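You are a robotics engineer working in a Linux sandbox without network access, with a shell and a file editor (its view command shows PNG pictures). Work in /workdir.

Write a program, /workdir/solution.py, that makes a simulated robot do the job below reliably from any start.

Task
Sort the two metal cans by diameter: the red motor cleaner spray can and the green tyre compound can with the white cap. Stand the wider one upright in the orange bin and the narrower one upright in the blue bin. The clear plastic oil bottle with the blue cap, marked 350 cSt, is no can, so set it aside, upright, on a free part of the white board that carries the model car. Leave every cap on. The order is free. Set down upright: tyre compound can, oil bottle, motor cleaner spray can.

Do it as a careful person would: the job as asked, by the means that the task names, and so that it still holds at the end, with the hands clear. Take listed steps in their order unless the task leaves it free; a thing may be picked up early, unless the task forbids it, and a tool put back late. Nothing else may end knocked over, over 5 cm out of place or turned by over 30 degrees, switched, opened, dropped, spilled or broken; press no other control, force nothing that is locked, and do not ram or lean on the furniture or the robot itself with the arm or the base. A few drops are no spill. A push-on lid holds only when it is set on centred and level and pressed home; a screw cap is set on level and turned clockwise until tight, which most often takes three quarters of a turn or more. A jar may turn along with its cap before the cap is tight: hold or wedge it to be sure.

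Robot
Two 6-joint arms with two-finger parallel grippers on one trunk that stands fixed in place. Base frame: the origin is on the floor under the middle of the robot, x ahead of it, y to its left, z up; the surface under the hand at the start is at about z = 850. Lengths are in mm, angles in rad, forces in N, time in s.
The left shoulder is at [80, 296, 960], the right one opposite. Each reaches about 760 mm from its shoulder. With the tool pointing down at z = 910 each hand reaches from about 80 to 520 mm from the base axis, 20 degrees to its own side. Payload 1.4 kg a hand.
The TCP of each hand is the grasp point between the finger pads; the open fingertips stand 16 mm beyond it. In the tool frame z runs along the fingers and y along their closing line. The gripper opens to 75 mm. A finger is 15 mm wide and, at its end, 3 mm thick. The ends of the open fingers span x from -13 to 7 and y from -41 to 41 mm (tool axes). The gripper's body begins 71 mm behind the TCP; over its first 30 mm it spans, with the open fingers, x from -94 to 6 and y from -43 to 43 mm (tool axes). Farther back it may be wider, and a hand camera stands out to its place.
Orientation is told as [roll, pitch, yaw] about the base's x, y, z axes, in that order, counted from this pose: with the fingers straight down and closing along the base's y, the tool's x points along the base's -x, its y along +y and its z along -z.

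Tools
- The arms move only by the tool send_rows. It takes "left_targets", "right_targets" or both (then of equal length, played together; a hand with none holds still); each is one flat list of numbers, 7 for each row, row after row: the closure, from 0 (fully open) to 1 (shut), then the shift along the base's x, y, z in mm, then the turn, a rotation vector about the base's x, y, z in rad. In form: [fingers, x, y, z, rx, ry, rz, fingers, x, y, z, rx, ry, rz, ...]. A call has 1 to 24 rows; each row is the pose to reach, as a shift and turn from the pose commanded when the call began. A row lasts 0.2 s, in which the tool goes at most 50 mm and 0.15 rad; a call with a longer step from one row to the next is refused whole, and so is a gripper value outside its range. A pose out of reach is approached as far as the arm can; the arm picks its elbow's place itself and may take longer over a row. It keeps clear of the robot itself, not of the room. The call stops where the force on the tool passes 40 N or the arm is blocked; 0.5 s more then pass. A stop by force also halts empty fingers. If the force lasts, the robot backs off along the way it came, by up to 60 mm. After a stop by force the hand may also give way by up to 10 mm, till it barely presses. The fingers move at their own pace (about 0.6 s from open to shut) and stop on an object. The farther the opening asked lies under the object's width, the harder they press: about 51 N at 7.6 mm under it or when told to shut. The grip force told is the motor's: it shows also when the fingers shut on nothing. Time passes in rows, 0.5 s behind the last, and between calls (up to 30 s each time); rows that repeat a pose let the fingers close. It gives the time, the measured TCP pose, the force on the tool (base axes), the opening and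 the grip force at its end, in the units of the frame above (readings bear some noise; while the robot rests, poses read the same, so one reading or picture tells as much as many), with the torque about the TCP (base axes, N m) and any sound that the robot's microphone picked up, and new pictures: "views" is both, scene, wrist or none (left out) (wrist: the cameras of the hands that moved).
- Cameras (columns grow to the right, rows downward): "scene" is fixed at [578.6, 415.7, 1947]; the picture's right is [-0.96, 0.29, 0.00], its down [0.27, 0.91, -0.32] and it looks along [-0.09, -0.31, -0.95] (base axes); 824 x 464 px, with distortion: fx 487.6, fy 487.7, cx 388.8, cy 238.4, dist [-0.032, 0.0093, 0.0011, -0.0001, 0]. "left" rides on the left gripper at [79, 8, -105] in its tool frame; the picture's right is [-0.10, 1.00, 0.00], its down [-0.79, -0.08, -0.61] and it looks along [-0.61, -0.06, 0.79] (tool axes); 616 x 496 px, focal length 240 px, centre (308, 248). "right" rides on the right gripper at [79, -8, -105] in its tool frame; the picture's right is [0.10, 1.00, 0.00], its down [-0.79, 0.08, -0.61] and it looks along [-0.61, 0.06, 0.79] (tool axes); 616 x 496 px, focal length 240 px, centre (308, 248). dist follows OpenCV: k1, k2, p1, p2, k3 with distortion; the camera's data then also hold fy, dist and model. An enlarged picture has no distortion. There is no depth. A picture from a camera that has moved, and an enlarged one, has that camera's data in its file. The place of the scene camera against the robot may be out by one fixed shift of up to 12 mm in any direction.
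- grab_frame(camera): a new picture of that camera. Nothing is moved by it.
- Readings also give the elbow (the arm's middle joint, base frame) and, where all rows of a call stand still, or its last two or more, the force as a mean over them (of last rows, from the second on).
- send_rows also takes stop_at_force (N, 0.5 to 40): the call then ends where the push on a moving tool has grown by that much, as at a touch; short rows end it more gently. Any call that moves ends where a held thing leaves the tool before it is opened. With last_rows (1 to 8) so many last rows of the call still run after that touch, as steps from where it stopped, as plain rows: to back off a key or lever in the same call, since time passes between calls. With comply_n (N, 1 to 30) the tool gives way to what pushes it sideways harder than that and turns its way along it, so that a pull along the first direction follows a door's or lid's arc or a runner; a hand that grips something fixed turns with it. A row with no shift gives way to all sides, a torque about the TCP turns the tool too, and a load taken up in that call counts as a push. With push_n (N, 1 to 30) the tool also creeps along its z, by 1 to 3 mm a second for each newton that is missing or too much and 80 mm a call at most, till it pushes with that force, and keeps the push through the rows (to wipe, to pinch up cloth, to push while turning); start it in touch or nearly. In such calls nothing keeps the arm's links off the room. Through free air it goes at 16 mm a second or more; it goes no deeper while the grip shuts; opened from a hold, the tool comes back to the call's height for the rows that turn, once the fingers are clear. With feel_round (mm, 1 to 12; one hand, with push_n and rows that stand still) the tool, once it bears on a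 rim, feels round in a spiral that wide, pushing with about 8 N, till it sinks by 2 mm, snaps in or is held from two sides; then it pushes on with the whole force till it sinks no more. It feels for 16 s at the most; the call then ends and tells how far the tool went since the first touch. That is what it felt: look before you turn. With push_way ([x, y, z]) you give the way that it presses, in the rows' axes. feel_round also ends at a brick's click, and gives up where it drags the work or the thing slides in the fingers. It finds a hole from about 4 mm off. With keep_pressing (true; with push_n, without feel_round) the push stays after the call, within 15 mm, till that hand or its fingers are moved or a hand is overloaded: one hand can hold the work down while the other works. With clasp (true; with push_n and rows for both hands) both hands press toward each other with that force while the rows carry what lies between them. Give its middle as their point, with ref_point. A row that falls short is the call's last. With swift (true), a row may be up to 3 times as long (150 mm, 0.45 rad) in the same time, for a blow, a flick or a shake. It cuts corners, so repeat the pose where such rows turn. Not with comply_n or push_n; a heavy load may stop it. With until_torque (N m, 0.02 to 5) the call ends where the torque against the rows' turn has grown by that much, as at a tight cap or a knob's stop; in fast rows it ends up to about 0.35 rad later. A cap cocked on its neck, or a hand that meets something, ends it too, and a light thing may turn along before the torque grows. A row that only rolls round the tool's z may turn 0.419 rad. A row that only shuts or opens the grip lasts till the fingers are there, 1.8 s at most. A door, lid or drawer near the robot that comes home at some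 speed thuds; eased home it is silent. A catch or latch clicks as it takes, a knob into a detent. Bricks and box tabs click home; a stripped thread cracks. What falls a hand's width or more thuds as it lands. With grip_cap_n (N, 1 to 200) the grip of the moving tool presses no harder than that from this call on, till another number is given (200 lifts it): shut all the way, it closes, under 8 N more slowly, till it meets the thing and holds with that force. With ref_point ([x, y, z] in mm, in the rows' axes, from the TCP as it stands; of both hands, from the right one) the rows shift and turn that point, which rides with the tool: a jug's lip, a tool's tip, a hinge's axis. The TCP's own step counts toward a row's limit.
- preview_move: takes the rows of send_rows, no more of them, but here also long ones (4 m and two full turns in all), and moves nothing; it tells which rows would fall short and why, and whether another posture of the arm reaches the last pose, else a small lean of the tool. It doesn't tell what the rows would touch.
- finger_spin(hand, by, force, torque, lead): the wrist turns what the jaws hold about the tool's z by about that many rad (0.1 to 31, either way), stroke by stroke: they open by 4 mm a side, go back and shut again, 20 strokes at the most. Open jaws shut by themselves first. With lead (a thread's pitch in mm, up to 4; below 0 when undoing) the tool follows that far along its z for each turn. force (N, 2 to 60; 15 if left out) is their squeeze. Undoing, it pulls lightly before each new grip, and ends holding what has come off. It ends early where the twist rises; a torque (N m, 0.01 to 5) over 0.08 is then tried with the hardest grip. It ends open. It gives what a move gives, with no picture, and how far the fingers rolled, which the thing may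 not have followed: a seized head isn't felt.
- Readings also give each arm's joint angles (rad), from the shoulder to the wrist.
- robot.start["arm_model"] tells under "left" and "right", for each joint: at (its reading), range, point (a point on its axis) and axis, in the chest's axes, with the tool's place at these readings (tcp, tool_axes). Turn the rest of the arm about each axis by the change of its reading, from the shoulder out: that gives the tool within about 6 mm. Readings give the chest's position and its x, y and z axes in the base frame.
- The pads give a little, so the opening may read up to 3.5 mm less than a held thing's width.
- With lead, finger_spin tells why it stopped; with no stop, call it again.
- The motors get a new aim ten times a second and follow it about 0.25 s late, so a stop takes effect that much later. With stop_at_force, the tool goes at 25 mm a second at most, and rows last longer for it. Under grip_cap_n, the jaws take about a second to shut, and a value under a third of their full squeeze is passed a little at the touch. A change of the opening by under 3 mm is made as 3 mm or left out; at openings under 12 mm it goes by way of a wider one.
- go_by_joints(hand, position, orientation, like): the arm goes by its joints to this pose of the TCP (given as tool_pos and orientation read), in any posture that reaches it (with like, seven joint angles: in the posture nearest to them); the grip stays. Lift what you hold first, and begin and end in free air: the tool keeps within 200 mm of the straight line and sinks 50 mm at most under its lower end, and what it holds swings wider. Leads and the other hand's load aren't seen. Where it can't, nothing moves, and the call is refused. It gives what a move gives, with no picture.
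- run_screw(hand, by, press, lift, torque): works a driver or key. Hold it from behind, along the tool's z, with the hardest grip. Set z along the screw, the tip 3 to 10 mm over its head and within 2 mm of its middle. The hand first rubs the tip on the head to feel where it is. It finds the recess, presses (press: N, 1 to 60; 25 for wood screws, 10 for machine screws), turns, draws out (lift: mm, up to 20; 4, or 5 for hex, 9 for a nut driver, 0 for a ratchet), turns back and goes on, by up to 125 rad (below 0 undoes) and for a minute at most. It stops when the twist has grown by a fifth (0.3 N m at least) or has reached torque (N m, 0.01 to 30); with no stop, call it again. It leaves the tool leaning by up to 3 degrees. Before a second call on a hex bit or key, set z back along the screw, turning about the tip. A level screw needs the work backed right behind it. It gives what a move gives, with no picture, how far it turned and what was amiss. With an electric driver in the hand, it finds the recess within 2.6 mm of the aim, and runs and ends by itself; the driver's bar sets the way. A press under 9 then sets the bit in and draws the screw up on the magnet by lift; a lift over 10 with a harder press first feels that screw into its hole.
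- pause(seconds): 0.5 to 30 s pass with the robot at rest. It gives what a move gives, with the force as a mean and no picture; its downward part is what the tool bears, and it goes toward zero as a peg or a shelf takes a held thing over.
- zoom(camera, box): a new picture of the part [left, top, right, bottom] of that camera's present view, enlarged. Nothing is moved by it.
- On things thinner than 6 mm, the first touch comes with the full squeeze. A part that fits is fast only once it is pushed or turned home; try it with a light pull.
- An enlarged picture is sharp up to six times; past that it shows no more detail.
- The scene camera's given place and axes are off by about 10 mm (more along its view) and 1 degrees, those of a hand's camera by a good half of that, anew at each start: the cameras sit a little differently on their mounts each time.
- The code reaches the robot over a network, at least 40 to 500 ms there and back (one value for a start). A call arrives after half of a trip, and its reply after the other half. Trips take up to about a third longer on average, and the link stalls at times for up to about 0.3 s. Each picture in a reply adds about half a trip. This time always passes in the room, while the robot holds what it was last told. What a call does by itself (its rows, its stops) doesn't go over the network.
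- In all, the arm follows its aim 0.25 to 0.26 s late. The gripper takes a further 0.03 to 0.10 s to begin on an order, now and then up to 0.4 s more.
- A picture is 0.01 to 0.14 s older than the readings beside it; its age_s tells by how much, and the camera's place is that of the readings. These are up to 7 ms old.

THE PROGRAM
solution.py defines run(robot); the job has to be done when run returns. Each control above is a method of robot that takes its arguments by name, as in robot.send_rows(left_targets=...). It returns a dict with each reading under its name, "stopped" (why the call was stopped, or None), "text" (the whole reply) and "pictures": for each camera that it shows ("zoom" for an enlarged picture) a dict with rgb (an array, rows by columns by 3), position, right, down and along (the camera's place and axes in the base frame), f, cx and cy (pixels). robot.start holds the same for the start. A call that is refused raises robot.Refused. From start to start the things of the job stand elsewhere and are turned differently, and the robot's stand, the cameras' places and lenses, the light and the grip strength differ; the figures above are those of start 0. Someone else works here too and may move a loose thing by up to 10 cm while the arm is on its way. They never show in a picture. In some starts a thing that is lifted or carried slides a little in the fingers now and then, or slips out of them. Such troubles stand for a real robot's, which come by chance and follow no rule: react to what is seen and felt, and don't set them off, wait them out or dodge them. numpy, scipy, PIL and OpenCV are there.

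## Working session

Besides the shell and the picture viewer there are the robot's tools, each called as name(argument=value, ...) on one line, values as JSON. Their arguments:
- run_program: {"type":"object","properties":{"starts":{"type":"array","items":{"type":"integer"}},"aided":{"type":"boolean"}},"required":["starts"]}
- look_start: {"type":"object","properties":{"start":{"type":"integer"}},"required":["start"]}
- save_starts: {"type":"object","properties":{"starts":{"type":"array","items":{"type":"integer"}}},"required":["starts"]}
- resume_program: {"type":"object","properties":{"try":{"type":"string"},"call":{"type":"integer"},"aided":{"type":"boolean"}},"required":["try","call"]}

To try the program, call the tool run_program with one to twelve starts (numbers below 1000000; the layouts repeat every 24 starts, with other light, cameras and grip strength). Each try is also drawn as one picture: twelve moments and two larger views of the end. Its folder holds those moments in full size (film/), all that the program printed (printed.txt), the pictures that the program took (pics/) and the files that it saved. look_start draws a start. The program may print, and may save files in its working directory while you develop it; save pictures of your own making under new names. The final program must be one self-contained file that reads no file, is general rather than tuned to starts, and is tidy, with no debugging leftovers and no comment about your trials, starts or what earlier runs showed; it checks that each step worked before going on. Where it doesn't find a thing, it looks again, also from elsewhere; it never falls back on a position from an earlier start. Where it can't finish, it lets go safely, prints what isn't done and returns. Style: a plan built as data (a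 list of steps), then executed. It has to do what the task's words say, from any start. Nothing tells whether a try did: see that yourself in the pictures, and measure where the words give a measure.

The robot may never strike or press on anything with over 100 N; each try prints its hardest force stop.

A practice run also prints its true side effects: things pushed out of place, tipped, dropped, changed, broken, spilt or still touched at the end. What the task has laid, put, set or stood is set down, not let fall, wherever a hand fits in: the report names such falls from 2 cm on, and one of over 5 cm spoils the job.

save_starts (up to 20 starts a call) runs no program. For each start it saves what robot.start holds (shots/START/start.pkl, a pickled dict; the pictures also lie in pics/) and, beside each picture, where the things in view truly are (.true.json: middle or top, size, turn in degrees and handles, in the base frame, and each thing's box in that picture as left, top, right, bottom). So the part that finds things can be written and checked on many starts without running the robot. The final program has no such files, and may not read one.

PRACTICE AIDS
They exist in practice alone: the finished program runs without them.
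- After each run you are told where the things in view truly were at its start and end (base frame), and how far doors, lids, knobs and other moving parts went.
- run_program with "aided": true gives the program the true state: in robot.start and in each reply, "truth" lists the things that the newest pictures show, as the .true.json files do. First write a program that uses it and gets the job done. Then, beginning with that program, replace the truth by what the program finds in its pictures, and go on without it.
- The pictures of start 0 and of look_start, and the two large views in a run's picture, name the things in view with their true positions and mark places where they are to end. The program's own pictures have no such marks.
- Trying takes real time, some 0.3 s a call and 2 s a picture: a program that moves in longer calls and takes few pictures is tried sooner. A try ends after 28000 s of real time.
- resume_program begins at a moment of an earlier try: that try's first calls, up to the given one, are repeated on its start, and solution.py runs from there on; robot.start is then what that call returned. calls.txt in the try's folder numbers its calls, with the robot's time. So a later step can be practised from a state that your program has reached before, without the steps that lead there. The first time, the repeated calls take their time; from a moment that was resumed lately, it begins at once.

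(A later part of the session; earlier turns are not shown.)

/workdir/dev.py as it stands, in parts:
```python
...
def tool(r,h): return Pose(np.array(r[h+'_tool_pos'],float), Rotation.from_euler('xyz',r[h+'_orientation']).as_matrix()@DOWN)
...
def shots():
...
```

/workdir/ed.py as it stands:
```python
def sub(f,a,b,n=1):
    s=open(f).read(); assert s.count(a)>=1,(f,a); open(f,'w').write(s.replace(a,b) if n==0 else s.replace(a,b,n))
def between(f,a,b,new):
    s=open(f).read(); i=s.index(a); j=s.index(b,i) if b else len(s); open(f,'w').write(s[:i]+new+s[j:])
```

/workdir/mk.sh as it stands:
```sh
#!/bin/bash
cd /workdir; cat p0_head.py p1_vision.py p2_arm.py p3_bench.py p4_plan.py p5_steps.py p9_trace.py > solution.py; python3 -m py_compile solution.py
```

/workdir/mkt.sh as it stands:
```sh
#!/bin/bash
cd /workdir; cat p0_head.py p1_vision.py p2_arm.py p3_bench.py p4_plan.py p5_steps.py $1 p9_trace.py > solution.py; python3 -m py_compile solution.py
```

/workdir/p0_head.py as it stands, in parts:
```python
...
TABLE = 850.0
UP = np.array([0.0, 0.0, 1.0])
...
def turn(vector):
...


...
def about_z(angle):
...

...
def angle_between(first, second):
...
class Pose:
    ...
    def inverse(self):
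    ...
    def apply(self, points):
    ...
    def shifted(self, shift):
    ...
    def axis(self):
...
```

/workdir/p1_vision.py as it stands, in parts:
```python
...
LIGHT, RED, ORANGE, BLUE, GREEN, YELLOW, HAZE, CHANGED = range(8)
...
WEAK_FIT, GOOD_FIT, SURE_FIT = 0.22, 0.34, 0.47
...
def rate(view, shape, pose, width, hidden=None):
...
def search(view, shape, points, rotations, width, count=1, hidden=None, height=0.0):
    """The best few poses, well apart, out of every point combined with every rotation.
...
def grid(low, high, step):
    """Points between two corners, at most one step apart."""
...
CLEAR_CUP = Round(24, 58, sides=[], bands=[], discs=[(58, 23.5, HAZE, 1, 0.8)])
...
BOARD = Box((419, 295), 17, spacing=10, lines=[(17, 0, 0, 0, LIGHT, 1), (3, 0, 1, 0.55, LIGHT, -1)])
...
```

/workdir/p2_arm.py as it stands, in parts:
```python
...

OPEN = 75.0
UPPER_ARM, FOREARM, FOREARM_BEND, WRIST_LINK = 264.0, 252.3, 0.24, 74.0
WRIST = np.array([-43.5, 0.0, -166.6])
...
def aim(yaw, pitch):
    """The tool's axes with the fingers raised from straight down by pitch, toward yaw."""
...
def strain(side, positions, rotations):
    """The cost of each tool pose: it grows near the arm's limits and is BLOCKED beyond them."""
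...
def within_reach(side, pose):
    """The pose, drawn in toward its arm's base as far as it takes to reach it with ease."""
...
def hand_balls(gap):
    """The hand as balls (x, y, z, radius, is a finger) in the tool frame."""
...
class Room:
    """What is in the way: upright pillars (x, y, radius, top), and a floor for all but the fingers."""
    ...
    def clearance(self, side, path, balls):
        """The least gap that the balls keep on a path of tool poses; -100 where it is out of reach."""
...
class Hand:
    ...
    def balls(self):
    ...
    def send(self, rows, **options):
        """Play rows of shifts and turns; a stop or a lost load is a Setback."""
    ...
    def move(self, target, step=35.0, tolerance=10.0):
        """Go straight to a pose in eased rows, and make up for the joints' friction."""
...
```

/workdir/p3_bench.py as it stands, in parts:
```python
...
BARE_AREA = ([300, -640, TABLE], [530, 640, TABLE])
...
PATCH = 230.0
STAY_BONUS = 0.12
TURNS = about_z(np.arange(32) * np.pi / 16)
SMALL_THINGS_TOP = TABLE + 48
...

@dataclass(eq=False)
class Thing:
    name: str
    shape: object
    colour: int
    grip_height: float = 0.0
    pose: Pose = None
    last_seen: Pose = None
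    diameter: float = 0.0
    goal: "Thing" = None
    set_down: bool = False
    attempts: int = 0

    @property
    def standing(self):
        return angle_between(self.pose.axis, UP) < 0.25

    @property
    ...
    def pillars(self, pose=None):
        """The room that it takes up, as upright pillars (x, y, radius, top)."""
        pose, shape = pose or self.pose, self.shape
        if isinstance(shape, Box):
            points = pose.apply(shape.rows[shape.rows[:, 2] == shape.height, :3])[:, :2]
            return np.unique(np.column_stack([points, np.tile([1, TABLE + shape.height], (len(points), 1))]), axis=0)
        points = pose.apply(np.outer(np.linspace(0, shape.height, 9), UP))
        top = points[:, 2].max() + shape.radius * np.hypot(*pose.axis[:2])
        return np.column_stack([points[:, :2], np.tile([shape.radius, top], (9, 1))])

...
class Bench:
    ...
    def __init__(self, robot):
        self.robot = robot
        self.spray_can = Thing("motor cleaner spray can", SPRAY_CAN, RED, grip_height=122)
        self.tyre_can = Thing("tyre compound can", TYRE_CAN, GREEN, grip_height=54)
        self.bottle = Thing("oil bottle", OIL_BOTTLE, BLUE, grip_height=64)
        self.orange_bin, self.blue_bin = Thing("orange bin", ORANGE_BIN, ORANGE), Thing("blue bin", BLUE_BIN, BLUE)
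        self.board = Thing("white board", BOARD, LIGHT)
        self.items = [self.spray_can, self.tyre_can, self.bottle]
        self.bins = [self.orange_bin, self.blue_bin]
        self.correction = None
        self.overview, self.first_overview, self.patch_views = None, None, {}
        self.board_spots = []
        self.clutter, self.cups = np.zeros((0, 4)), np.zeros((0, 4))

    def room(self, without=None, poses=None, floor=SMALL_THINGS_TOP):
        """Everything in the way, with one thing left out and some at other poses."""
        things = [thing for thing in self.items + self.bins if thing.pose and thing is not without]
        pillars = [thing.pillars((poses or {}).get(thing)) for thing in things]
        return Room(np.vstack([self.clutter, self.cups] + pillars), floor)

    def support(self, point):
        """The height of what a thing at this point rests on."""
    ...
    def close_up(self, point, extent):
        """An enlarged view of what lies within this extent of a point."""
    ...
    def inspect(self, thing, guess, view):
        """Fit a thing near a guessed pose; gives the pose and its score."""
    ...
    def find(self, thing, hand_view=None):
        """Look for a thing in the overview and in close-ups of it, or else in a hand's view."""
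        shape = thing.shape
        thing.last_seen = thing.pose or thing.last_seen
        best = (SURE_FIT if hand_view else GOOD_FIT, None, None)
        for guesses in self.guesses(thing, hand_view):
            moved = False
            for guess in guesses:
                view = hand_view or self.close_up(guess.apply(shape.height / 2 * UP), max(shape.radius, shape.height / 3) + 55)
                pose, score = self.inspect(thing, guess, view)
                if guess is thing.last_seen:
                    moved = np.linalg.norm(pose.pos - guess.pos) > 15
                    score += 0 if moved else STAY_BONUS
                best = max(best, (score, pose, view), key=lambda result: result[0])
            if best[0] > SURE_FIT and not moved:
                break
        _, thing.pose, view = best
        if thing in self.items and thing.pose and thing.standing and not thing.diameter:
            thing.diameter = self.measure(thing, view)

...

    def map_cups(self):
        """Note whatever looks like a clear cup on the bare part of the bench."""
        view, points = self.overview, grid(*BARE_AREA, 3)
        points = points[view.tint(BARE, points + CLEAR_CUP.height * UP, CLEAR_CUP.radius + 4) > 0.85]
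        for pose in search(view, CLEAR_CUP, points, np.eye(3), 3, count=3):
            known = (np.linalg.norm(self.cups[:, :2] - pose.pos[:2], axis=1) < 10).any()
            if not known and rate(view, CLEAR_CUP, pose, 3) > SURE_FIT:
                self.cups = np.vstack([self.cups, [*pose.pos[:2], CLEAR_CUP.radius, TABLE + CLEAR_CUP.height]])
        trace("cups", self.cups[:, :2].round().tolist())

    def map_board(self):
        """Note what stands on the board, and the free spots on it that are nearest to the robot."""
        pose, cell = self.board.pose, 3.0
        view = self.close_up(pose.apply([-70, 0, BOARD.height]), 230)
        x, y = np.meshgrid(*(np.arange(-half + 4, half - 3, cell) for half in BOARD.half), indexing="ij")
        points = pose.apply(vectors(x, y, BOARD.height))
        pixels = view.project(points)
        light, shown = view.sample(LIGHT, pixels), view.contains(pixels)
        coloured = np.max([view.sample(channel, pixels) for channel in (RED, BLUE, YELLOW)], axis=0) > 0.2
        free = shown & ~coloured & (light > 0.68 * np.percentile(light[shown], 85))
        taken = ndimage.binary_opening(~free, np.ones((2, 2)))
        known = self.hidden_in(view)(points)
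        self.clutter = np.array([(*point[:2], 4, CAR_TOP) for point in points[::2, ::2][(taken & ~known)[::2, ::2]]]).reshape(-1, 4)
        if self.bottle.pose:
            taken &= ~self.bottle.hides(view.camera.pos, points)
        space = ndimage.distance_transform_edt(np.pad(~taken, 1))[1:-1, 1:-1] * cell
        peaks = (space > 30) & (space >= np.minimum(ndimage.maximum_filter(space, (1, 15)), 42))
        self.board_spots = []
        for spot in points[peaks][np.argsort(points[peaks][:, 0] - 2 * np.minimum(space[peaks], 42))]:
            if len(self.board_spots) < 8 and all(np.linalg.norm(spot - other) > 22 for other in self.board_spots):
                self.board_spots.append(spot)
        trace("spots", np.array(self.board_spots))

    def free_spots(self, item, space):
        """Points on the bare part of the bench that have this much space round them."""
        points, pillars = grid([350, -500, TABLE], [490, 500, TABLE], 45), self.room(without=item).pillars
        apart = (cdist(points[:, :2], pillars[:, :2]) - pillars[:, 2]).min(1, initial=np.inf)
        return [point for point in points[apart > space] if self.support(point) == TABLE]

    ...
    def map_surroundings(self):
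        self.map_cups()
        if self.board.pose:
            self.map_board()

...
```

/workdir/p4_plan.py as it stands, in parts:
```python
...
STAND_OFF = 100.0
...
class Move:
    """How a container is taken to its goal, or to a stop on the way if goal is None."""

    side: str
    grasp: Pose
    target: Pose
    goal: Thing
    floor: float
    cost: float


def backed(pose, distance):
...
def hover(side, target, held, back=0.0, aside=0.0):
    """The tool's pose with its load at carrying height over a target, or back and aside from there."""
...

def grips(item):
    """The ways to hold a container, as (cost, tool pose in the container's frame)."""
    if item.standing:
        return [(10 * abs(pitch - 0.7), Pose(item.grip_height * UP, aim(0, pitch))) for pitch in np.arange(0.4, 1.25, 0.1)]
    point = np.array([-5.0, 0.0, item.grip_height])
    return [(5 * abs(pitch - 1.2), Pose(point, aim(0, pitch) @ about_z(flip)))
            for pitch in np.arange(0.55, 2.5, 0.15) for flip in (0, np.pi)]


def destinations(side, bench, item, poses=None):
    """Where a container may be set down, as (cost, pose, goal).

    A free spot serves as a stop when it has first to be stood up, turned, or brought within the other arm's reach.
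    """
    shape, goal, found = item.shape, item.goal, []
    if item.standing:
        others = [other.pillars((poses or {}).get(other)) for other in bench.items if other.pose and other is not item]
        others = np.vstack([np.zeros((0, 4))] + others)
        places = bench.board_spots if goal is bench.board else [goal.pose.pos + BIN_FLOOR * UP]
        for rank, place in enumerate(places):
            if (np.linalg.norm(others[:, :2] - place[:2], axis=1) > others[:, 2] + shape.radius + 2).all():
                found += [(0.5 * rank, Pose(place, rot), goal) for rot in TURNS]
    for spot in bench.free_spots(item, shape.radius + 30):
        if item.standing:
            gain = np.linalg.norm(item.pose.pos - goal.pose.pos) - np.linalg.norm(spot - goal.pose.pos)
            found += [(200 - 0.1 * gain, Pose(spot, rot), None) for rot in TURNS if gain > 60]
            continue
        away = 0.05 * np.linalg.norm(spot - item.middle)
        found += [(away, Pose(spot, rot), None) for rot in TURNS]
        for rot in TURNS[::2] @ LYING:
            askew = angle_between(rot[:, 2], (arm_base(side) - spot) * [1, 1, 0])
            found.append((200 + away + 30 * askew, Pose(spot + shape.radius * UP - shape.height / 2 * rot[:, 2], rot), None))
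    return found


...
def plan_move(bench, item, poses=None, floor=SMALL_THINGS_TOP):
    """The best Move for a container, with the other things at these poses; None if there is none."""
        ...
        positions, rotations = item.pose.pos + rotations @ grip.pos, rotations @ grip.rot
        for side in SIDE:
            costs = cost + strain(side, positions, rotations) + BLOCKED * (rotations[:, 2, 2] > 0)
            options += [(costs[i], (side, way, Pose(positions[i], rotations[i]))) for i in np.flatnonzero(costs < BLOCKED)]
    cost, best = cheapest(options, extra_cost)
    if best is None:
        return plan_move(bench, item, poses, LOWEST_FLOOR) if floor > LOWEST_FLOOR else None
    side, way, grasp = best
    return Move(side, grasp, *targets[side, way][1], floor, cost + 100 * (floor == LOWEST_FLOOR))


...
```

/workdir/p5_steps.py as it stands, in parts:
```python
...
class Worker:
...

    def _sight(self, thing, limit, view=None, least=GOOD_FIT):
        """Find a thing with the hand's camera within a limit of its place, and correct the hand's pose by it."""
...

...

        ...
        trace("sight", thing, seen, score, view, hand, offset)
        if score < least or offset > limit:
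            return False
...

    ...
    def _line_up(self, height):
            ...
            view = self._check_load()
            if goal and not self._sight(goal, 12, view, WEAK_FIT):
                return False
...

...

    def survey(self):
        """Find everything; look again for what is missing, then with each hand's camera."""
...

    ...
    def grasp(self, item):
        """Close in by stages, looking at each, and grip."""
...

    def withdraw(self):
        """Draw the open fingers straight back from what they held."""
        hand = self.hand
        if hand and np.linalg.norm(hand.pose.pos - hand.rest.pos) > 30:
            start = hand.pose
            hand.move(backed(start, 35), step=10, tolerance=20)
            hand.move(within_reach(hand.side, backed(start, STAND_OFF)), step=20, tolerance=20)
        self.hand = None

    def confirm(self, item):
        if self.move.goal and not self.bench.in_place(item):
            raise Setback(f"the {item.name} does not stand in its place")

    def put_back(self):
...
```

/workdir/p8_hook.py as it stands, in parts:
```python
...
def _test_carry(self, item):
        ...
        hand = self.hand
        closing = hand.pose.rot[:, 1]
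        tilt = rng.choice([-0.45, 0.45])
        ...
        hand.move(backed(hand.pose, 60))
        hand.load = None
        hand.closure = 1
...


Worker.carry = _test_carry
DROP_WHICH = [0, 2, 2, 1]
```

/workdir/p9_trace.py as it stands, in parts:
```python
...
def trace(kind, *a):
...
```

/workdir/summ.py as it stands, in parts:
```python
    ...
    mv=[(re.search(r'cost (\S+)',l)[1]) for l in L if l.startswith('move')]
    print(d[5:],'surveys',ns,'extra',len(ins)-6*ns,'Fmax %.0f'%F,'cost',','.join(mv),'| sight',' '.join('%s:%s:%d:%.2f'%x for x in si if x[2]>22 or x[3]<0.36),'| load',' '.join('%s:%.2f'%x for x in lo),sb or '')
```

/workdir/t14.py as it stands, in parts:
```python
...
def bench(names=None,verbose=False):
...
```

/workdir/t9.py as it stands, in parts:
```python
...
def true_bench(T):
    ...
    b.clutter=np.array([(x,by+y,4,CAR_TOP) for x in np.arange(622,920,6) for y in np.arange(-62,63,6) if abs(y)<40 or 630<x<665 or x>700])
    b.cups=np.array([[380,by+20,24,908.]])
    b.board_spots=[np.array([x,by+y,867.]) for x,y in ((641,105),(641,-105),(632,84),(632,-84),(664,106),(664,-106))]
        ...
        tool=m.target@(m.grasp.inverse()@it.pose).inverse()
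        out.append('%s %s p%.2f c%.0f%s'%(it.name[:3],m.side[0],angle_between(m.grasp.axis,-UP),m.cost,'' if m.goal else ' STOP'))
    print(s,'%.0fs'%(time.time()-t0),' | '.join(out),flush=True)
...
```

```bash
cd /workdir && cat > /tmp/e4.py <<'EOF'
from ed import *
# grips
sub('p3_bench.py','    grip_height: float = 0.0\n','    grip_heights: tuple = ()\n')
sub('p3_bench.py','RED, grip_height=122)','RED, grip_heights=(122,))')
sub('p3_bench.py','GREEN, grip_height=54)','GREEN, grip_heights=(36, 45, 54))')
sub('p3_bench.py','BLUE, grip_height=64)','BLUE, grip_heights=(48, 56, 64))')
between('p4_plan.py','def grips(item):','def destinations','''def grips(item):
    """The ways to hold a container, as (cost, tool pose in the container's frame).

    A low grip is the safer one, and the palm has to stay clear of the container's top.
    """
    if item.standing:
        return [(10 * abs(pitch - 0.7) + 1.5 * (height - min(item.grip_heights)), Pose(height * UP, aim(0, pitch)))
                for height in item.grip_heights for pitch in np.arange(0.4, 1.25, 0.1)
                if (item.shape.height - height) * np.cos(pitch) + 15 * np.sin(pitch) < PALM - 6]
    point = np.array([-5.0, 0.0, max(item.grip_heights)])
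    return [(5 * abs(pitch - 1.2), Pose(point, aim(0, pitch) @ about_z(flip)))
            for pitch in np.arange(0.55, 2.5, 0.15) for flip in (0, np.pi)]


''')
sub('p2_arm.py','OPEN = 75.0\n','OPEN, PALM = 75.0, 71.0\n')
# cup
between('p3_bench.py','    def map_cups(self):','    def map_board','''    def map_cup(self):
        """Find the clear cup that stands on the bare part of the bench."""
        def verified(guess):
            view = self.close_up(guess.apply(CLEAR_CUP.height * UP), 160)
            pose, = search(view, CLEAR_CUP, guess.pos + grid([-15, -15, 0], [15, 15, 0], 1.5), np.eye(3), 2)
            trace("cup", pose.pos, rate(view, CLEAR_CUP, pose, 2))
            return rate(view, CLEAR_CUP, pose, 2), pose

        if self.cup.pose and verified(self.cup.pose)[0] > SURE_FIT:
            return
        guesses = search(self.overview, CLEAR_CUP, self.free_points(grid(*BARE_AREA, 3), 15, self.cup), np.eye(3), 3, count=4)
        score, pose = max(map(verified, guesses), key=lambda result: result[0])
        if score > (SURE_FIT if self.cup.pose else GOOD_FIT):
            self.cup.pose = pose

''')
sub('p3_bench.py','self.map_cups()','self.map_cup()')
sub('p3_bench.py','''        self.clutter, self.cups = np.zeros((0, 4)), np.zeros((0, 4))
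''','''        self.clutter = np.zeros((0, 4))
''')
sub('p3_bench.py','''        self.board = Thing("white board", BOARD, LIGHT)
''','''        self.board, self.cup = Thing("white board", BOARD, LIGHT), Thing("clear cup", CLEAR_CUP, HAZE)
''')
sub('p3_bench.py','''        things = [thing for thing in self.items + self.bins if thing.pose and thing is not without]
''','''        things = [thing for thing in self.items + self.bins + [self.cup] if thing.pose and thing is not without]
''')
sub('p3_bench.py','np.vstack([self.clutter, self.cups] + pillars)','np.vstack([self.clutter] + pillars)')
between('p3_bench.py','    def free_spots(self','    def survey','''    def free_points(self, points, space, without):
        """Those of the points that have this much space round them, with one thing left out."""
        pillars = self.room(without).pillars
        apart = np.concatenate([(cdist(part[:, :2], pillars[:, :2]) - pillars[:, 2]).min(1, initial=np.inf)
                                for part in np.array_split(points, 20)])
        return points[apart > space]

''')
sub('p4_plan.py','''    for spot in bench.free_spots(item, shape.radius + 30):
''','''    for spot in bench.free_points(grid(*STOP_AREA, 45), shape.radius + 30, item):
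        if bench.support(spot) > TABLE:
            continue
''')
sub('p4_plan.py','LYING = ','STOP_AREA = ([350, -500, TABLE], [490, 500, TABLE])\nLYING = ')
sub('p3_bench.py','''        top = points[:, 2].max() + shape.radius * np.hypot(*pose.axis[:2])
''','''        top = points[:, 2].max() + shape.radius * np.hypot(*pose.axis[:2])
''')
# find
between('p3_bench.py','        for guesses in self.guesses(thing, hand_view):','        _, thing.pose, view = best','''        undisturbed = thing.set_down or not thing.attempts
        for guesses in self.guesses(thing, hand_view):
            stayed = False
            for guess in guesses:
                view = hand_view or self.close_up(guess.apply(shape.height / 2 * UP), max(shape.radius, shape.height / 3) + 55)
                pose, score = self.inspect(thing, guess, view)
                stayed = guess is thing.last_seen and np.linalg.norm(pose.pos - guess.pos) < 15
                score += STAY_BONUS * stayed - TIPPED_PENALTY * (not upright(pose))
                best = max(best, (score, pose, view), key=lambda result: result[0])
            if stayed and undisturbed and best[0] > SURE_FIT:
                break
''')
sub('p3_bench.py','STAY_BONUS = 0.12\n','STAY_BONUS, TIPPED_PENALTY = 0.12, 0.05\n')
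sub('p3_bench.py','        return angle_between(self.pose.axis, UP) < 0.25\n','        return upright(self.pose)\n')
sub('p3_bench.py','''@dataclass(eq=False)
class Thing:''','''def upright(pose):
    return angle_between(pose.axis, UP) < 0.25


@dataclass(eq=False)
class Thing:''')
# sightings of lying things
sub('p5_steps.py','        if score < least or offset > limit:','        if score < (WEAK_FIT if faint or not thing.standing else GOOD_FIT) or offset > limit:')
sub('p5_steps.py','view=None, least=GOOD_FIT):','view=None, faint=False):')
sub('p5_steps.py','view, WEAK_FIT)','view, faint=True)',0)
between('p5_steps.py','    def withdraw(self):','    def confirm','''    def withdraw(self):
        """Draw the open fingers straight back from what they held, and upward if something stands behind."""
        hand, self.hand = self.hand, None
        if hand and np.linalg.norm(hand.pose.pos - hand.rest.pos) > 30:
            start, room = hand.pose, self.bench.room(without=self.move and self.move.item)
            ways = [[backed(start, first), within_reach(hand.side, backed(start, back).shifted(rise * UP))]
                    for first, back, rise in ((35, STAND_OFF, 0), (35, 60, 60), (15, 15, 100))]
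            gaps = [room.clearance(hand.side, [start] + way, hand.balls()) for way in ways]
            first, second = ways[np.argmax(np.minimum(gaps, 10))]
            hand.move(first, step=10, tolerance=20)
            hand.move(second, step=20, tolerance=20)

''')
sub('p4_plan.py','''    side: str
    grasp: Pose''','''    item: Thing
    side: str
    grasp: Pose''')
sub('p4_plan.py','return Move(side, grasp','return Move(item, side, grasp')
sub('t9.py',"b.cups=np.array([[380,by+20,24,908.]])","b.cup.pose=Pose(np.array([380,by+20,850.]))")
sub('t9.py',"out.append('%s %s p%.2f c%.0f%s'%(it.name[:3],m.side[0],","out.append('%s %s h%.0f p%.2f c%.0f%s'%(it.name[:3],m.side[0],m.grasp.pos[2]-850,")
EOF
python3 /tmp/e4.py && ./mk.sh && time python3 t9.py
```

```text
0 8s mot l h122 p0.70 c0 | tyr r h38 p0.56 c7 | oil l h48 p0.70 c21
1 8s mot l h122 p0.70 c0 | oil l h48 p0.70 c19 | tyr r h38 p0.56 c4
2 9s mot l h122 p0.70 c1 | tyr r h38 p0.57 c8 | oil l h48 p0.70 c23
3 8s tyr r h38 p0.57 c5 | oil r h48 p0.70 c25 | mot r h122 p0.70 c0
4 12s mot l h122 p0.70 c0 | tyr r h38 p0.64 c13 | oil l h48 p0.70 c21
5 13s mot l h122 p0.70 c1 | tyr r h38 p0.57 c5 | oil l h48 p0.70 c21
6 9s tyr r h38 p0.57 c9 | oil r h48 p0.70 c27 | mot l h122 p0.70 c0
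7 8s mot l h124 p0.75 c0 | oil l h48 p0.73 c23 | tyr r h38 p0.56 c6
8 9s mot l h122 p0.70 c0 | oil r h48 p0.70 c27 | tyr r h38 p0.57 c8
9 8s mot r h122 p0.70 c0 | tyr r h38 p0.57 c8 | oil r h48 p0.70 c27
12 13s mot l h124 p0.75 c0 | tyr r h38 p0.64 c13 | oil l h48 p0.70 c22
13 6s mot l h122 p0.70 c1 | tyr r h38 p0.57 c4 | oil l h48 p0.70 c22
14 11s mot l h122 p0.70 c1 | oil l h48 p0.70 c21 | tyr l h38 p0.56 c8
15 8s mot r h122 p0.70 c1 | oil r h48 p0.70 c32 | tyr r h38 p0.57 c4
16 12s mot l h122 p0.70 c0 | oil r h48 p0.70 c31 | tyr r h38 p0.57 c7
17 9s mot l h122 p0.70 c1 | tyr r h38 p0.57 c8 | oil l h48 p0.70 c21
18 8s mot l h122 p0.70 c0 | oil r h48 p0.70 c27 | tyr r h38 p0.57 c5
19 10s mot l h122 p0.70 c1 | tyr r h38 p0.64 c13 | oil l h48 p0.70 c19
20 9s mot l h124 p0.75 c1 | tyr r h38 p0.57 c6 | oil l h48 p0.70 c21
21 9s mot l h122 p0.70 c1 | tyr r h38 p0.57 c9 | oil r h48 p0.70 c27
22 6s mot l h122 p0.70 c2 | tyr r h38 p0.57 c4 | oil l h48 p0.70 c26
23 8s mot l h122 p0.70 c0 | oil l h48 p0.70 c26 | tyr r h38 p0.57 c4
11.320171071956741 0.006075259163616193
11.320171071956741 0.006075259163616193
real	3m21.789s
user	3m20.967s
sys	0m0.872s
```

```bash
cd /workdir && cat > t20.py <<'EOF'
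from t9 import *
for s,st,T in shots():
    if s not in (1,6,15,16,22): continue
    b=true_bench(T); it=b.bottle
    for hs in ((48,),(56,),(64,)):
        it.grip_heights=hs
        m=plan_move(b,it); room=b.room(it); held=m.grasp.inverse()@it.pose; tool=m.target@held.inverse(); ab=hover(m.side,m.target,held)
        r2=Room(room.pillars,800)
        print(s,hs,'p%.2f cost %.0f'%(angle_between(m.grasp.axis,-UP),m.cost),'strain %.1f %.1f'%(strain(m.side,m.grasp.pos,m.grasp.rot),strain(m.side,tool.pos,tool.rot)),
          'gap pick %.0f (%.0f) place %.0f (%.0f)'%tuple(r.clearance(m.side,p,hand_balls(g)) for p,g in (([backed(m.grasp,100),m.grasp],63),([ab,tool,backed(tool,80)],51)) for r in (room,r2)), m.target.pos)
EOF
python3 t20.py
```

```text
1 (48,) p0.70 cost 37 strain 0.4 4.5 gap pick 13 (18) place -42 (-42) [641. 255. 867.]
1 (56,) p0.70 cost 28 strain 0.4 6.0 gap pick 21 (23) place -42 (-42) [641. 255. 867.]
1 (64,) p0.80 cost 21 strain 0.4 0.4 gap pick 15 (18) place -14 (-14) [641. 255. 867.]
6 (48,) p0.70 cost 27 strain 0.4 17.6 gap pick 13 (17) place -20 (-20) [ 641. -205.  867.]
6 (56,) p0.70 cost 24 strain 0.4 20.4 gap pick 21 (22) place -12 (-12) [ 641. -205.  867.]
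6 (64,) p0.80 cost 18 strain 0.4 5.9 gap pick 15 (25) place -18 (-18) [ 641. -205.  867.]
15 (48,) p0.70 cost 32 strain 4.0 26.5 gap pick 11 (11) place -4 (-4) [ 641. -205.  867.]
15 (56,) p0.80 cost 28 strain 2.1 0.9 gap pick 6 (6) place 2 (2) [ 641. -205.  867.]
15 (64,) p0.80 cost 23 strain 4.2 12.1 gap pick 13 (13) place 5 (5) [ 641. -205.  867.]
16 (48,) p0.70 cost 31 strain 4.9 1269.9 gap pick 13 (15) place -100 (-100) [ 641. -205.  867.]
16 (56,) p0.80 cost 26 strain 0.2 4.7 gap pick 7 (7) place -26 (-26) [ 641. -205.  867.]
16 (64,) p0.80 cost 21 strain 2.3 0.3 gap pick 13 (13) place 6 (6) [ 641. -205.  867.]
22 (48,) p0.80 cost 42 strain 2.1 2.4 gap pick -2 (-2) place 0 (0) [641. 205. 867.]
22 (56,) p0.80 cost 33 strain 6.2 1132.8 gap pick 7 (11) place -100 (-100) [641. 205. 867.]
22 (64,) p0.80 cost 27 strain 6.2 1140.3 gap pick 11 (11) place -100 (-100) [641. 205. 867.]
```

```bash
cd /workdir && sed -i 's/tool=m.target@held.inverse(); ab=/m.target=plan_target(m.side,it,held,destinations(m.side,b,it),room)[1][0]; tool=m.target@held.inverse(); ab=/' t20.py && python3 t20.py
```

```text
1 (48,) p0.70 cost 37 strain 0.4 7.3 gap pick 13 (18) place -2 (-2) [641. 255. 867.]
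1 (56,) p0.70 cost 28 strain 0.4 9.1 gap pick 21 (23) place 2 (2) [641. 255. 867.]
1 (64,) p0.80 cost 21 strain 0.4 4.9 gap pick 15 (18) place 7 (7) [641. 255. 867.]
6 (48,) p0.70 cost 27 strain 0.4 6.8 gap pick 13 (17) place 4 (4) [ 641. -205.  867.]
6 (56,) p0.70 cost 24 strain 0.4 8.7 gap pick 21 (22) place 5 (5) [ 641. -205.  867.]
6 (64,) p0.80 cost 18 strain 0.4 0.3 gap pick 15 (25) place 6 (6) [ 641. -205.  867.]
15 (48,) p0.70 cost 32 strain 4.0 6.8 gap pick 11 (11) place 4 (4) [ 641. -205.  867.]
15 (56,) p0.80 cost 28 strain 2.1 0.2 gap pick 6 (6) place 5 (5) [ 641. -205.  867.]
15 (64,) p0.80 cost 23 strain 4.2 0.3 gap pick 13 (13) place 6 (6) [ 641. -205.  867.]
16 (48,) p0.70 cost 31 strain 4.9 6.8 gap pick 13 (15) place 4 (4) [ 641. -205.  867.]
16 (56,) p0.80 cost 26 strain 0.2 0.2 gap pick 7 (7) place 5 (5) [ 641. -205.  867.]
16 (64,) p0.80 cost 21 strain 2.3 0.3 gap pick 13 (13) place 6 (6) [ 641. -205.  867.]
22 (48,) p0.80 cost 42 strain 2.1 0.8 gap pick -2 (-2) place 4 (4) [641. 205. 867.]
22 (56,) p0.80 cost 33 strain 6.2 0.9 gap pick 7 (11) place 5 (5) [641. 205. 867.]
22 (64,) p0.80 cost 27 strain 6.2 1.1 gap pick 11 (11) place 6 (6) [641. 205. 867.]
```

```bash
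cd /workdir && cat > /tmp/e5.py <<'EOF'
from ed import *
sub('p3_bench.py','grip_heights=(48, 56, 64)','grip_heights=(54, 64)')
sub('p4_plan.py','1.5 * (height - min(item.grip_heights))','(height - min(item.grip_heights))')
between('p8_hook.py','        closing = hand.pose.rot','        hand.load = None','''        lifted = hand.pose
        way = rng.uniform(0, 6.28)
        tilt = (0.62 if which == 1 else 0.45) * np.array([np.cos(way), np.sin(way), 0])
        if tilt @ lifted.rot[:, 1] < -0.25:
            tilt = -tilt
        load = hand.load_pose
        hand.move(Pose(load.pos - 45 * UP, turn(tilt) @ load.rot) @ hand.held.inverse(), step=15)
        trace("DROP", item.name, tilt)
        hand.closure = 0.0
        hand.send(np.zeros((3, 6)))
        hand.move(lifted.shifted(15 * UP))
''')
sub('p8_hook.py','DROP_WHICH = [0, 2, 2, 1]','DROP_WHICH = [1, 2]')
EOF
python3 /tmp/e5.py && ./mkt.sh p8_hook.py; sed -i 's/^    print(d\[5:\]/    dr=[l[:28] for l in L if l.startswith("DROP")]; sb=dr+sb\n    print(d[5:]/' summ.py
```

```text
(no output)
```

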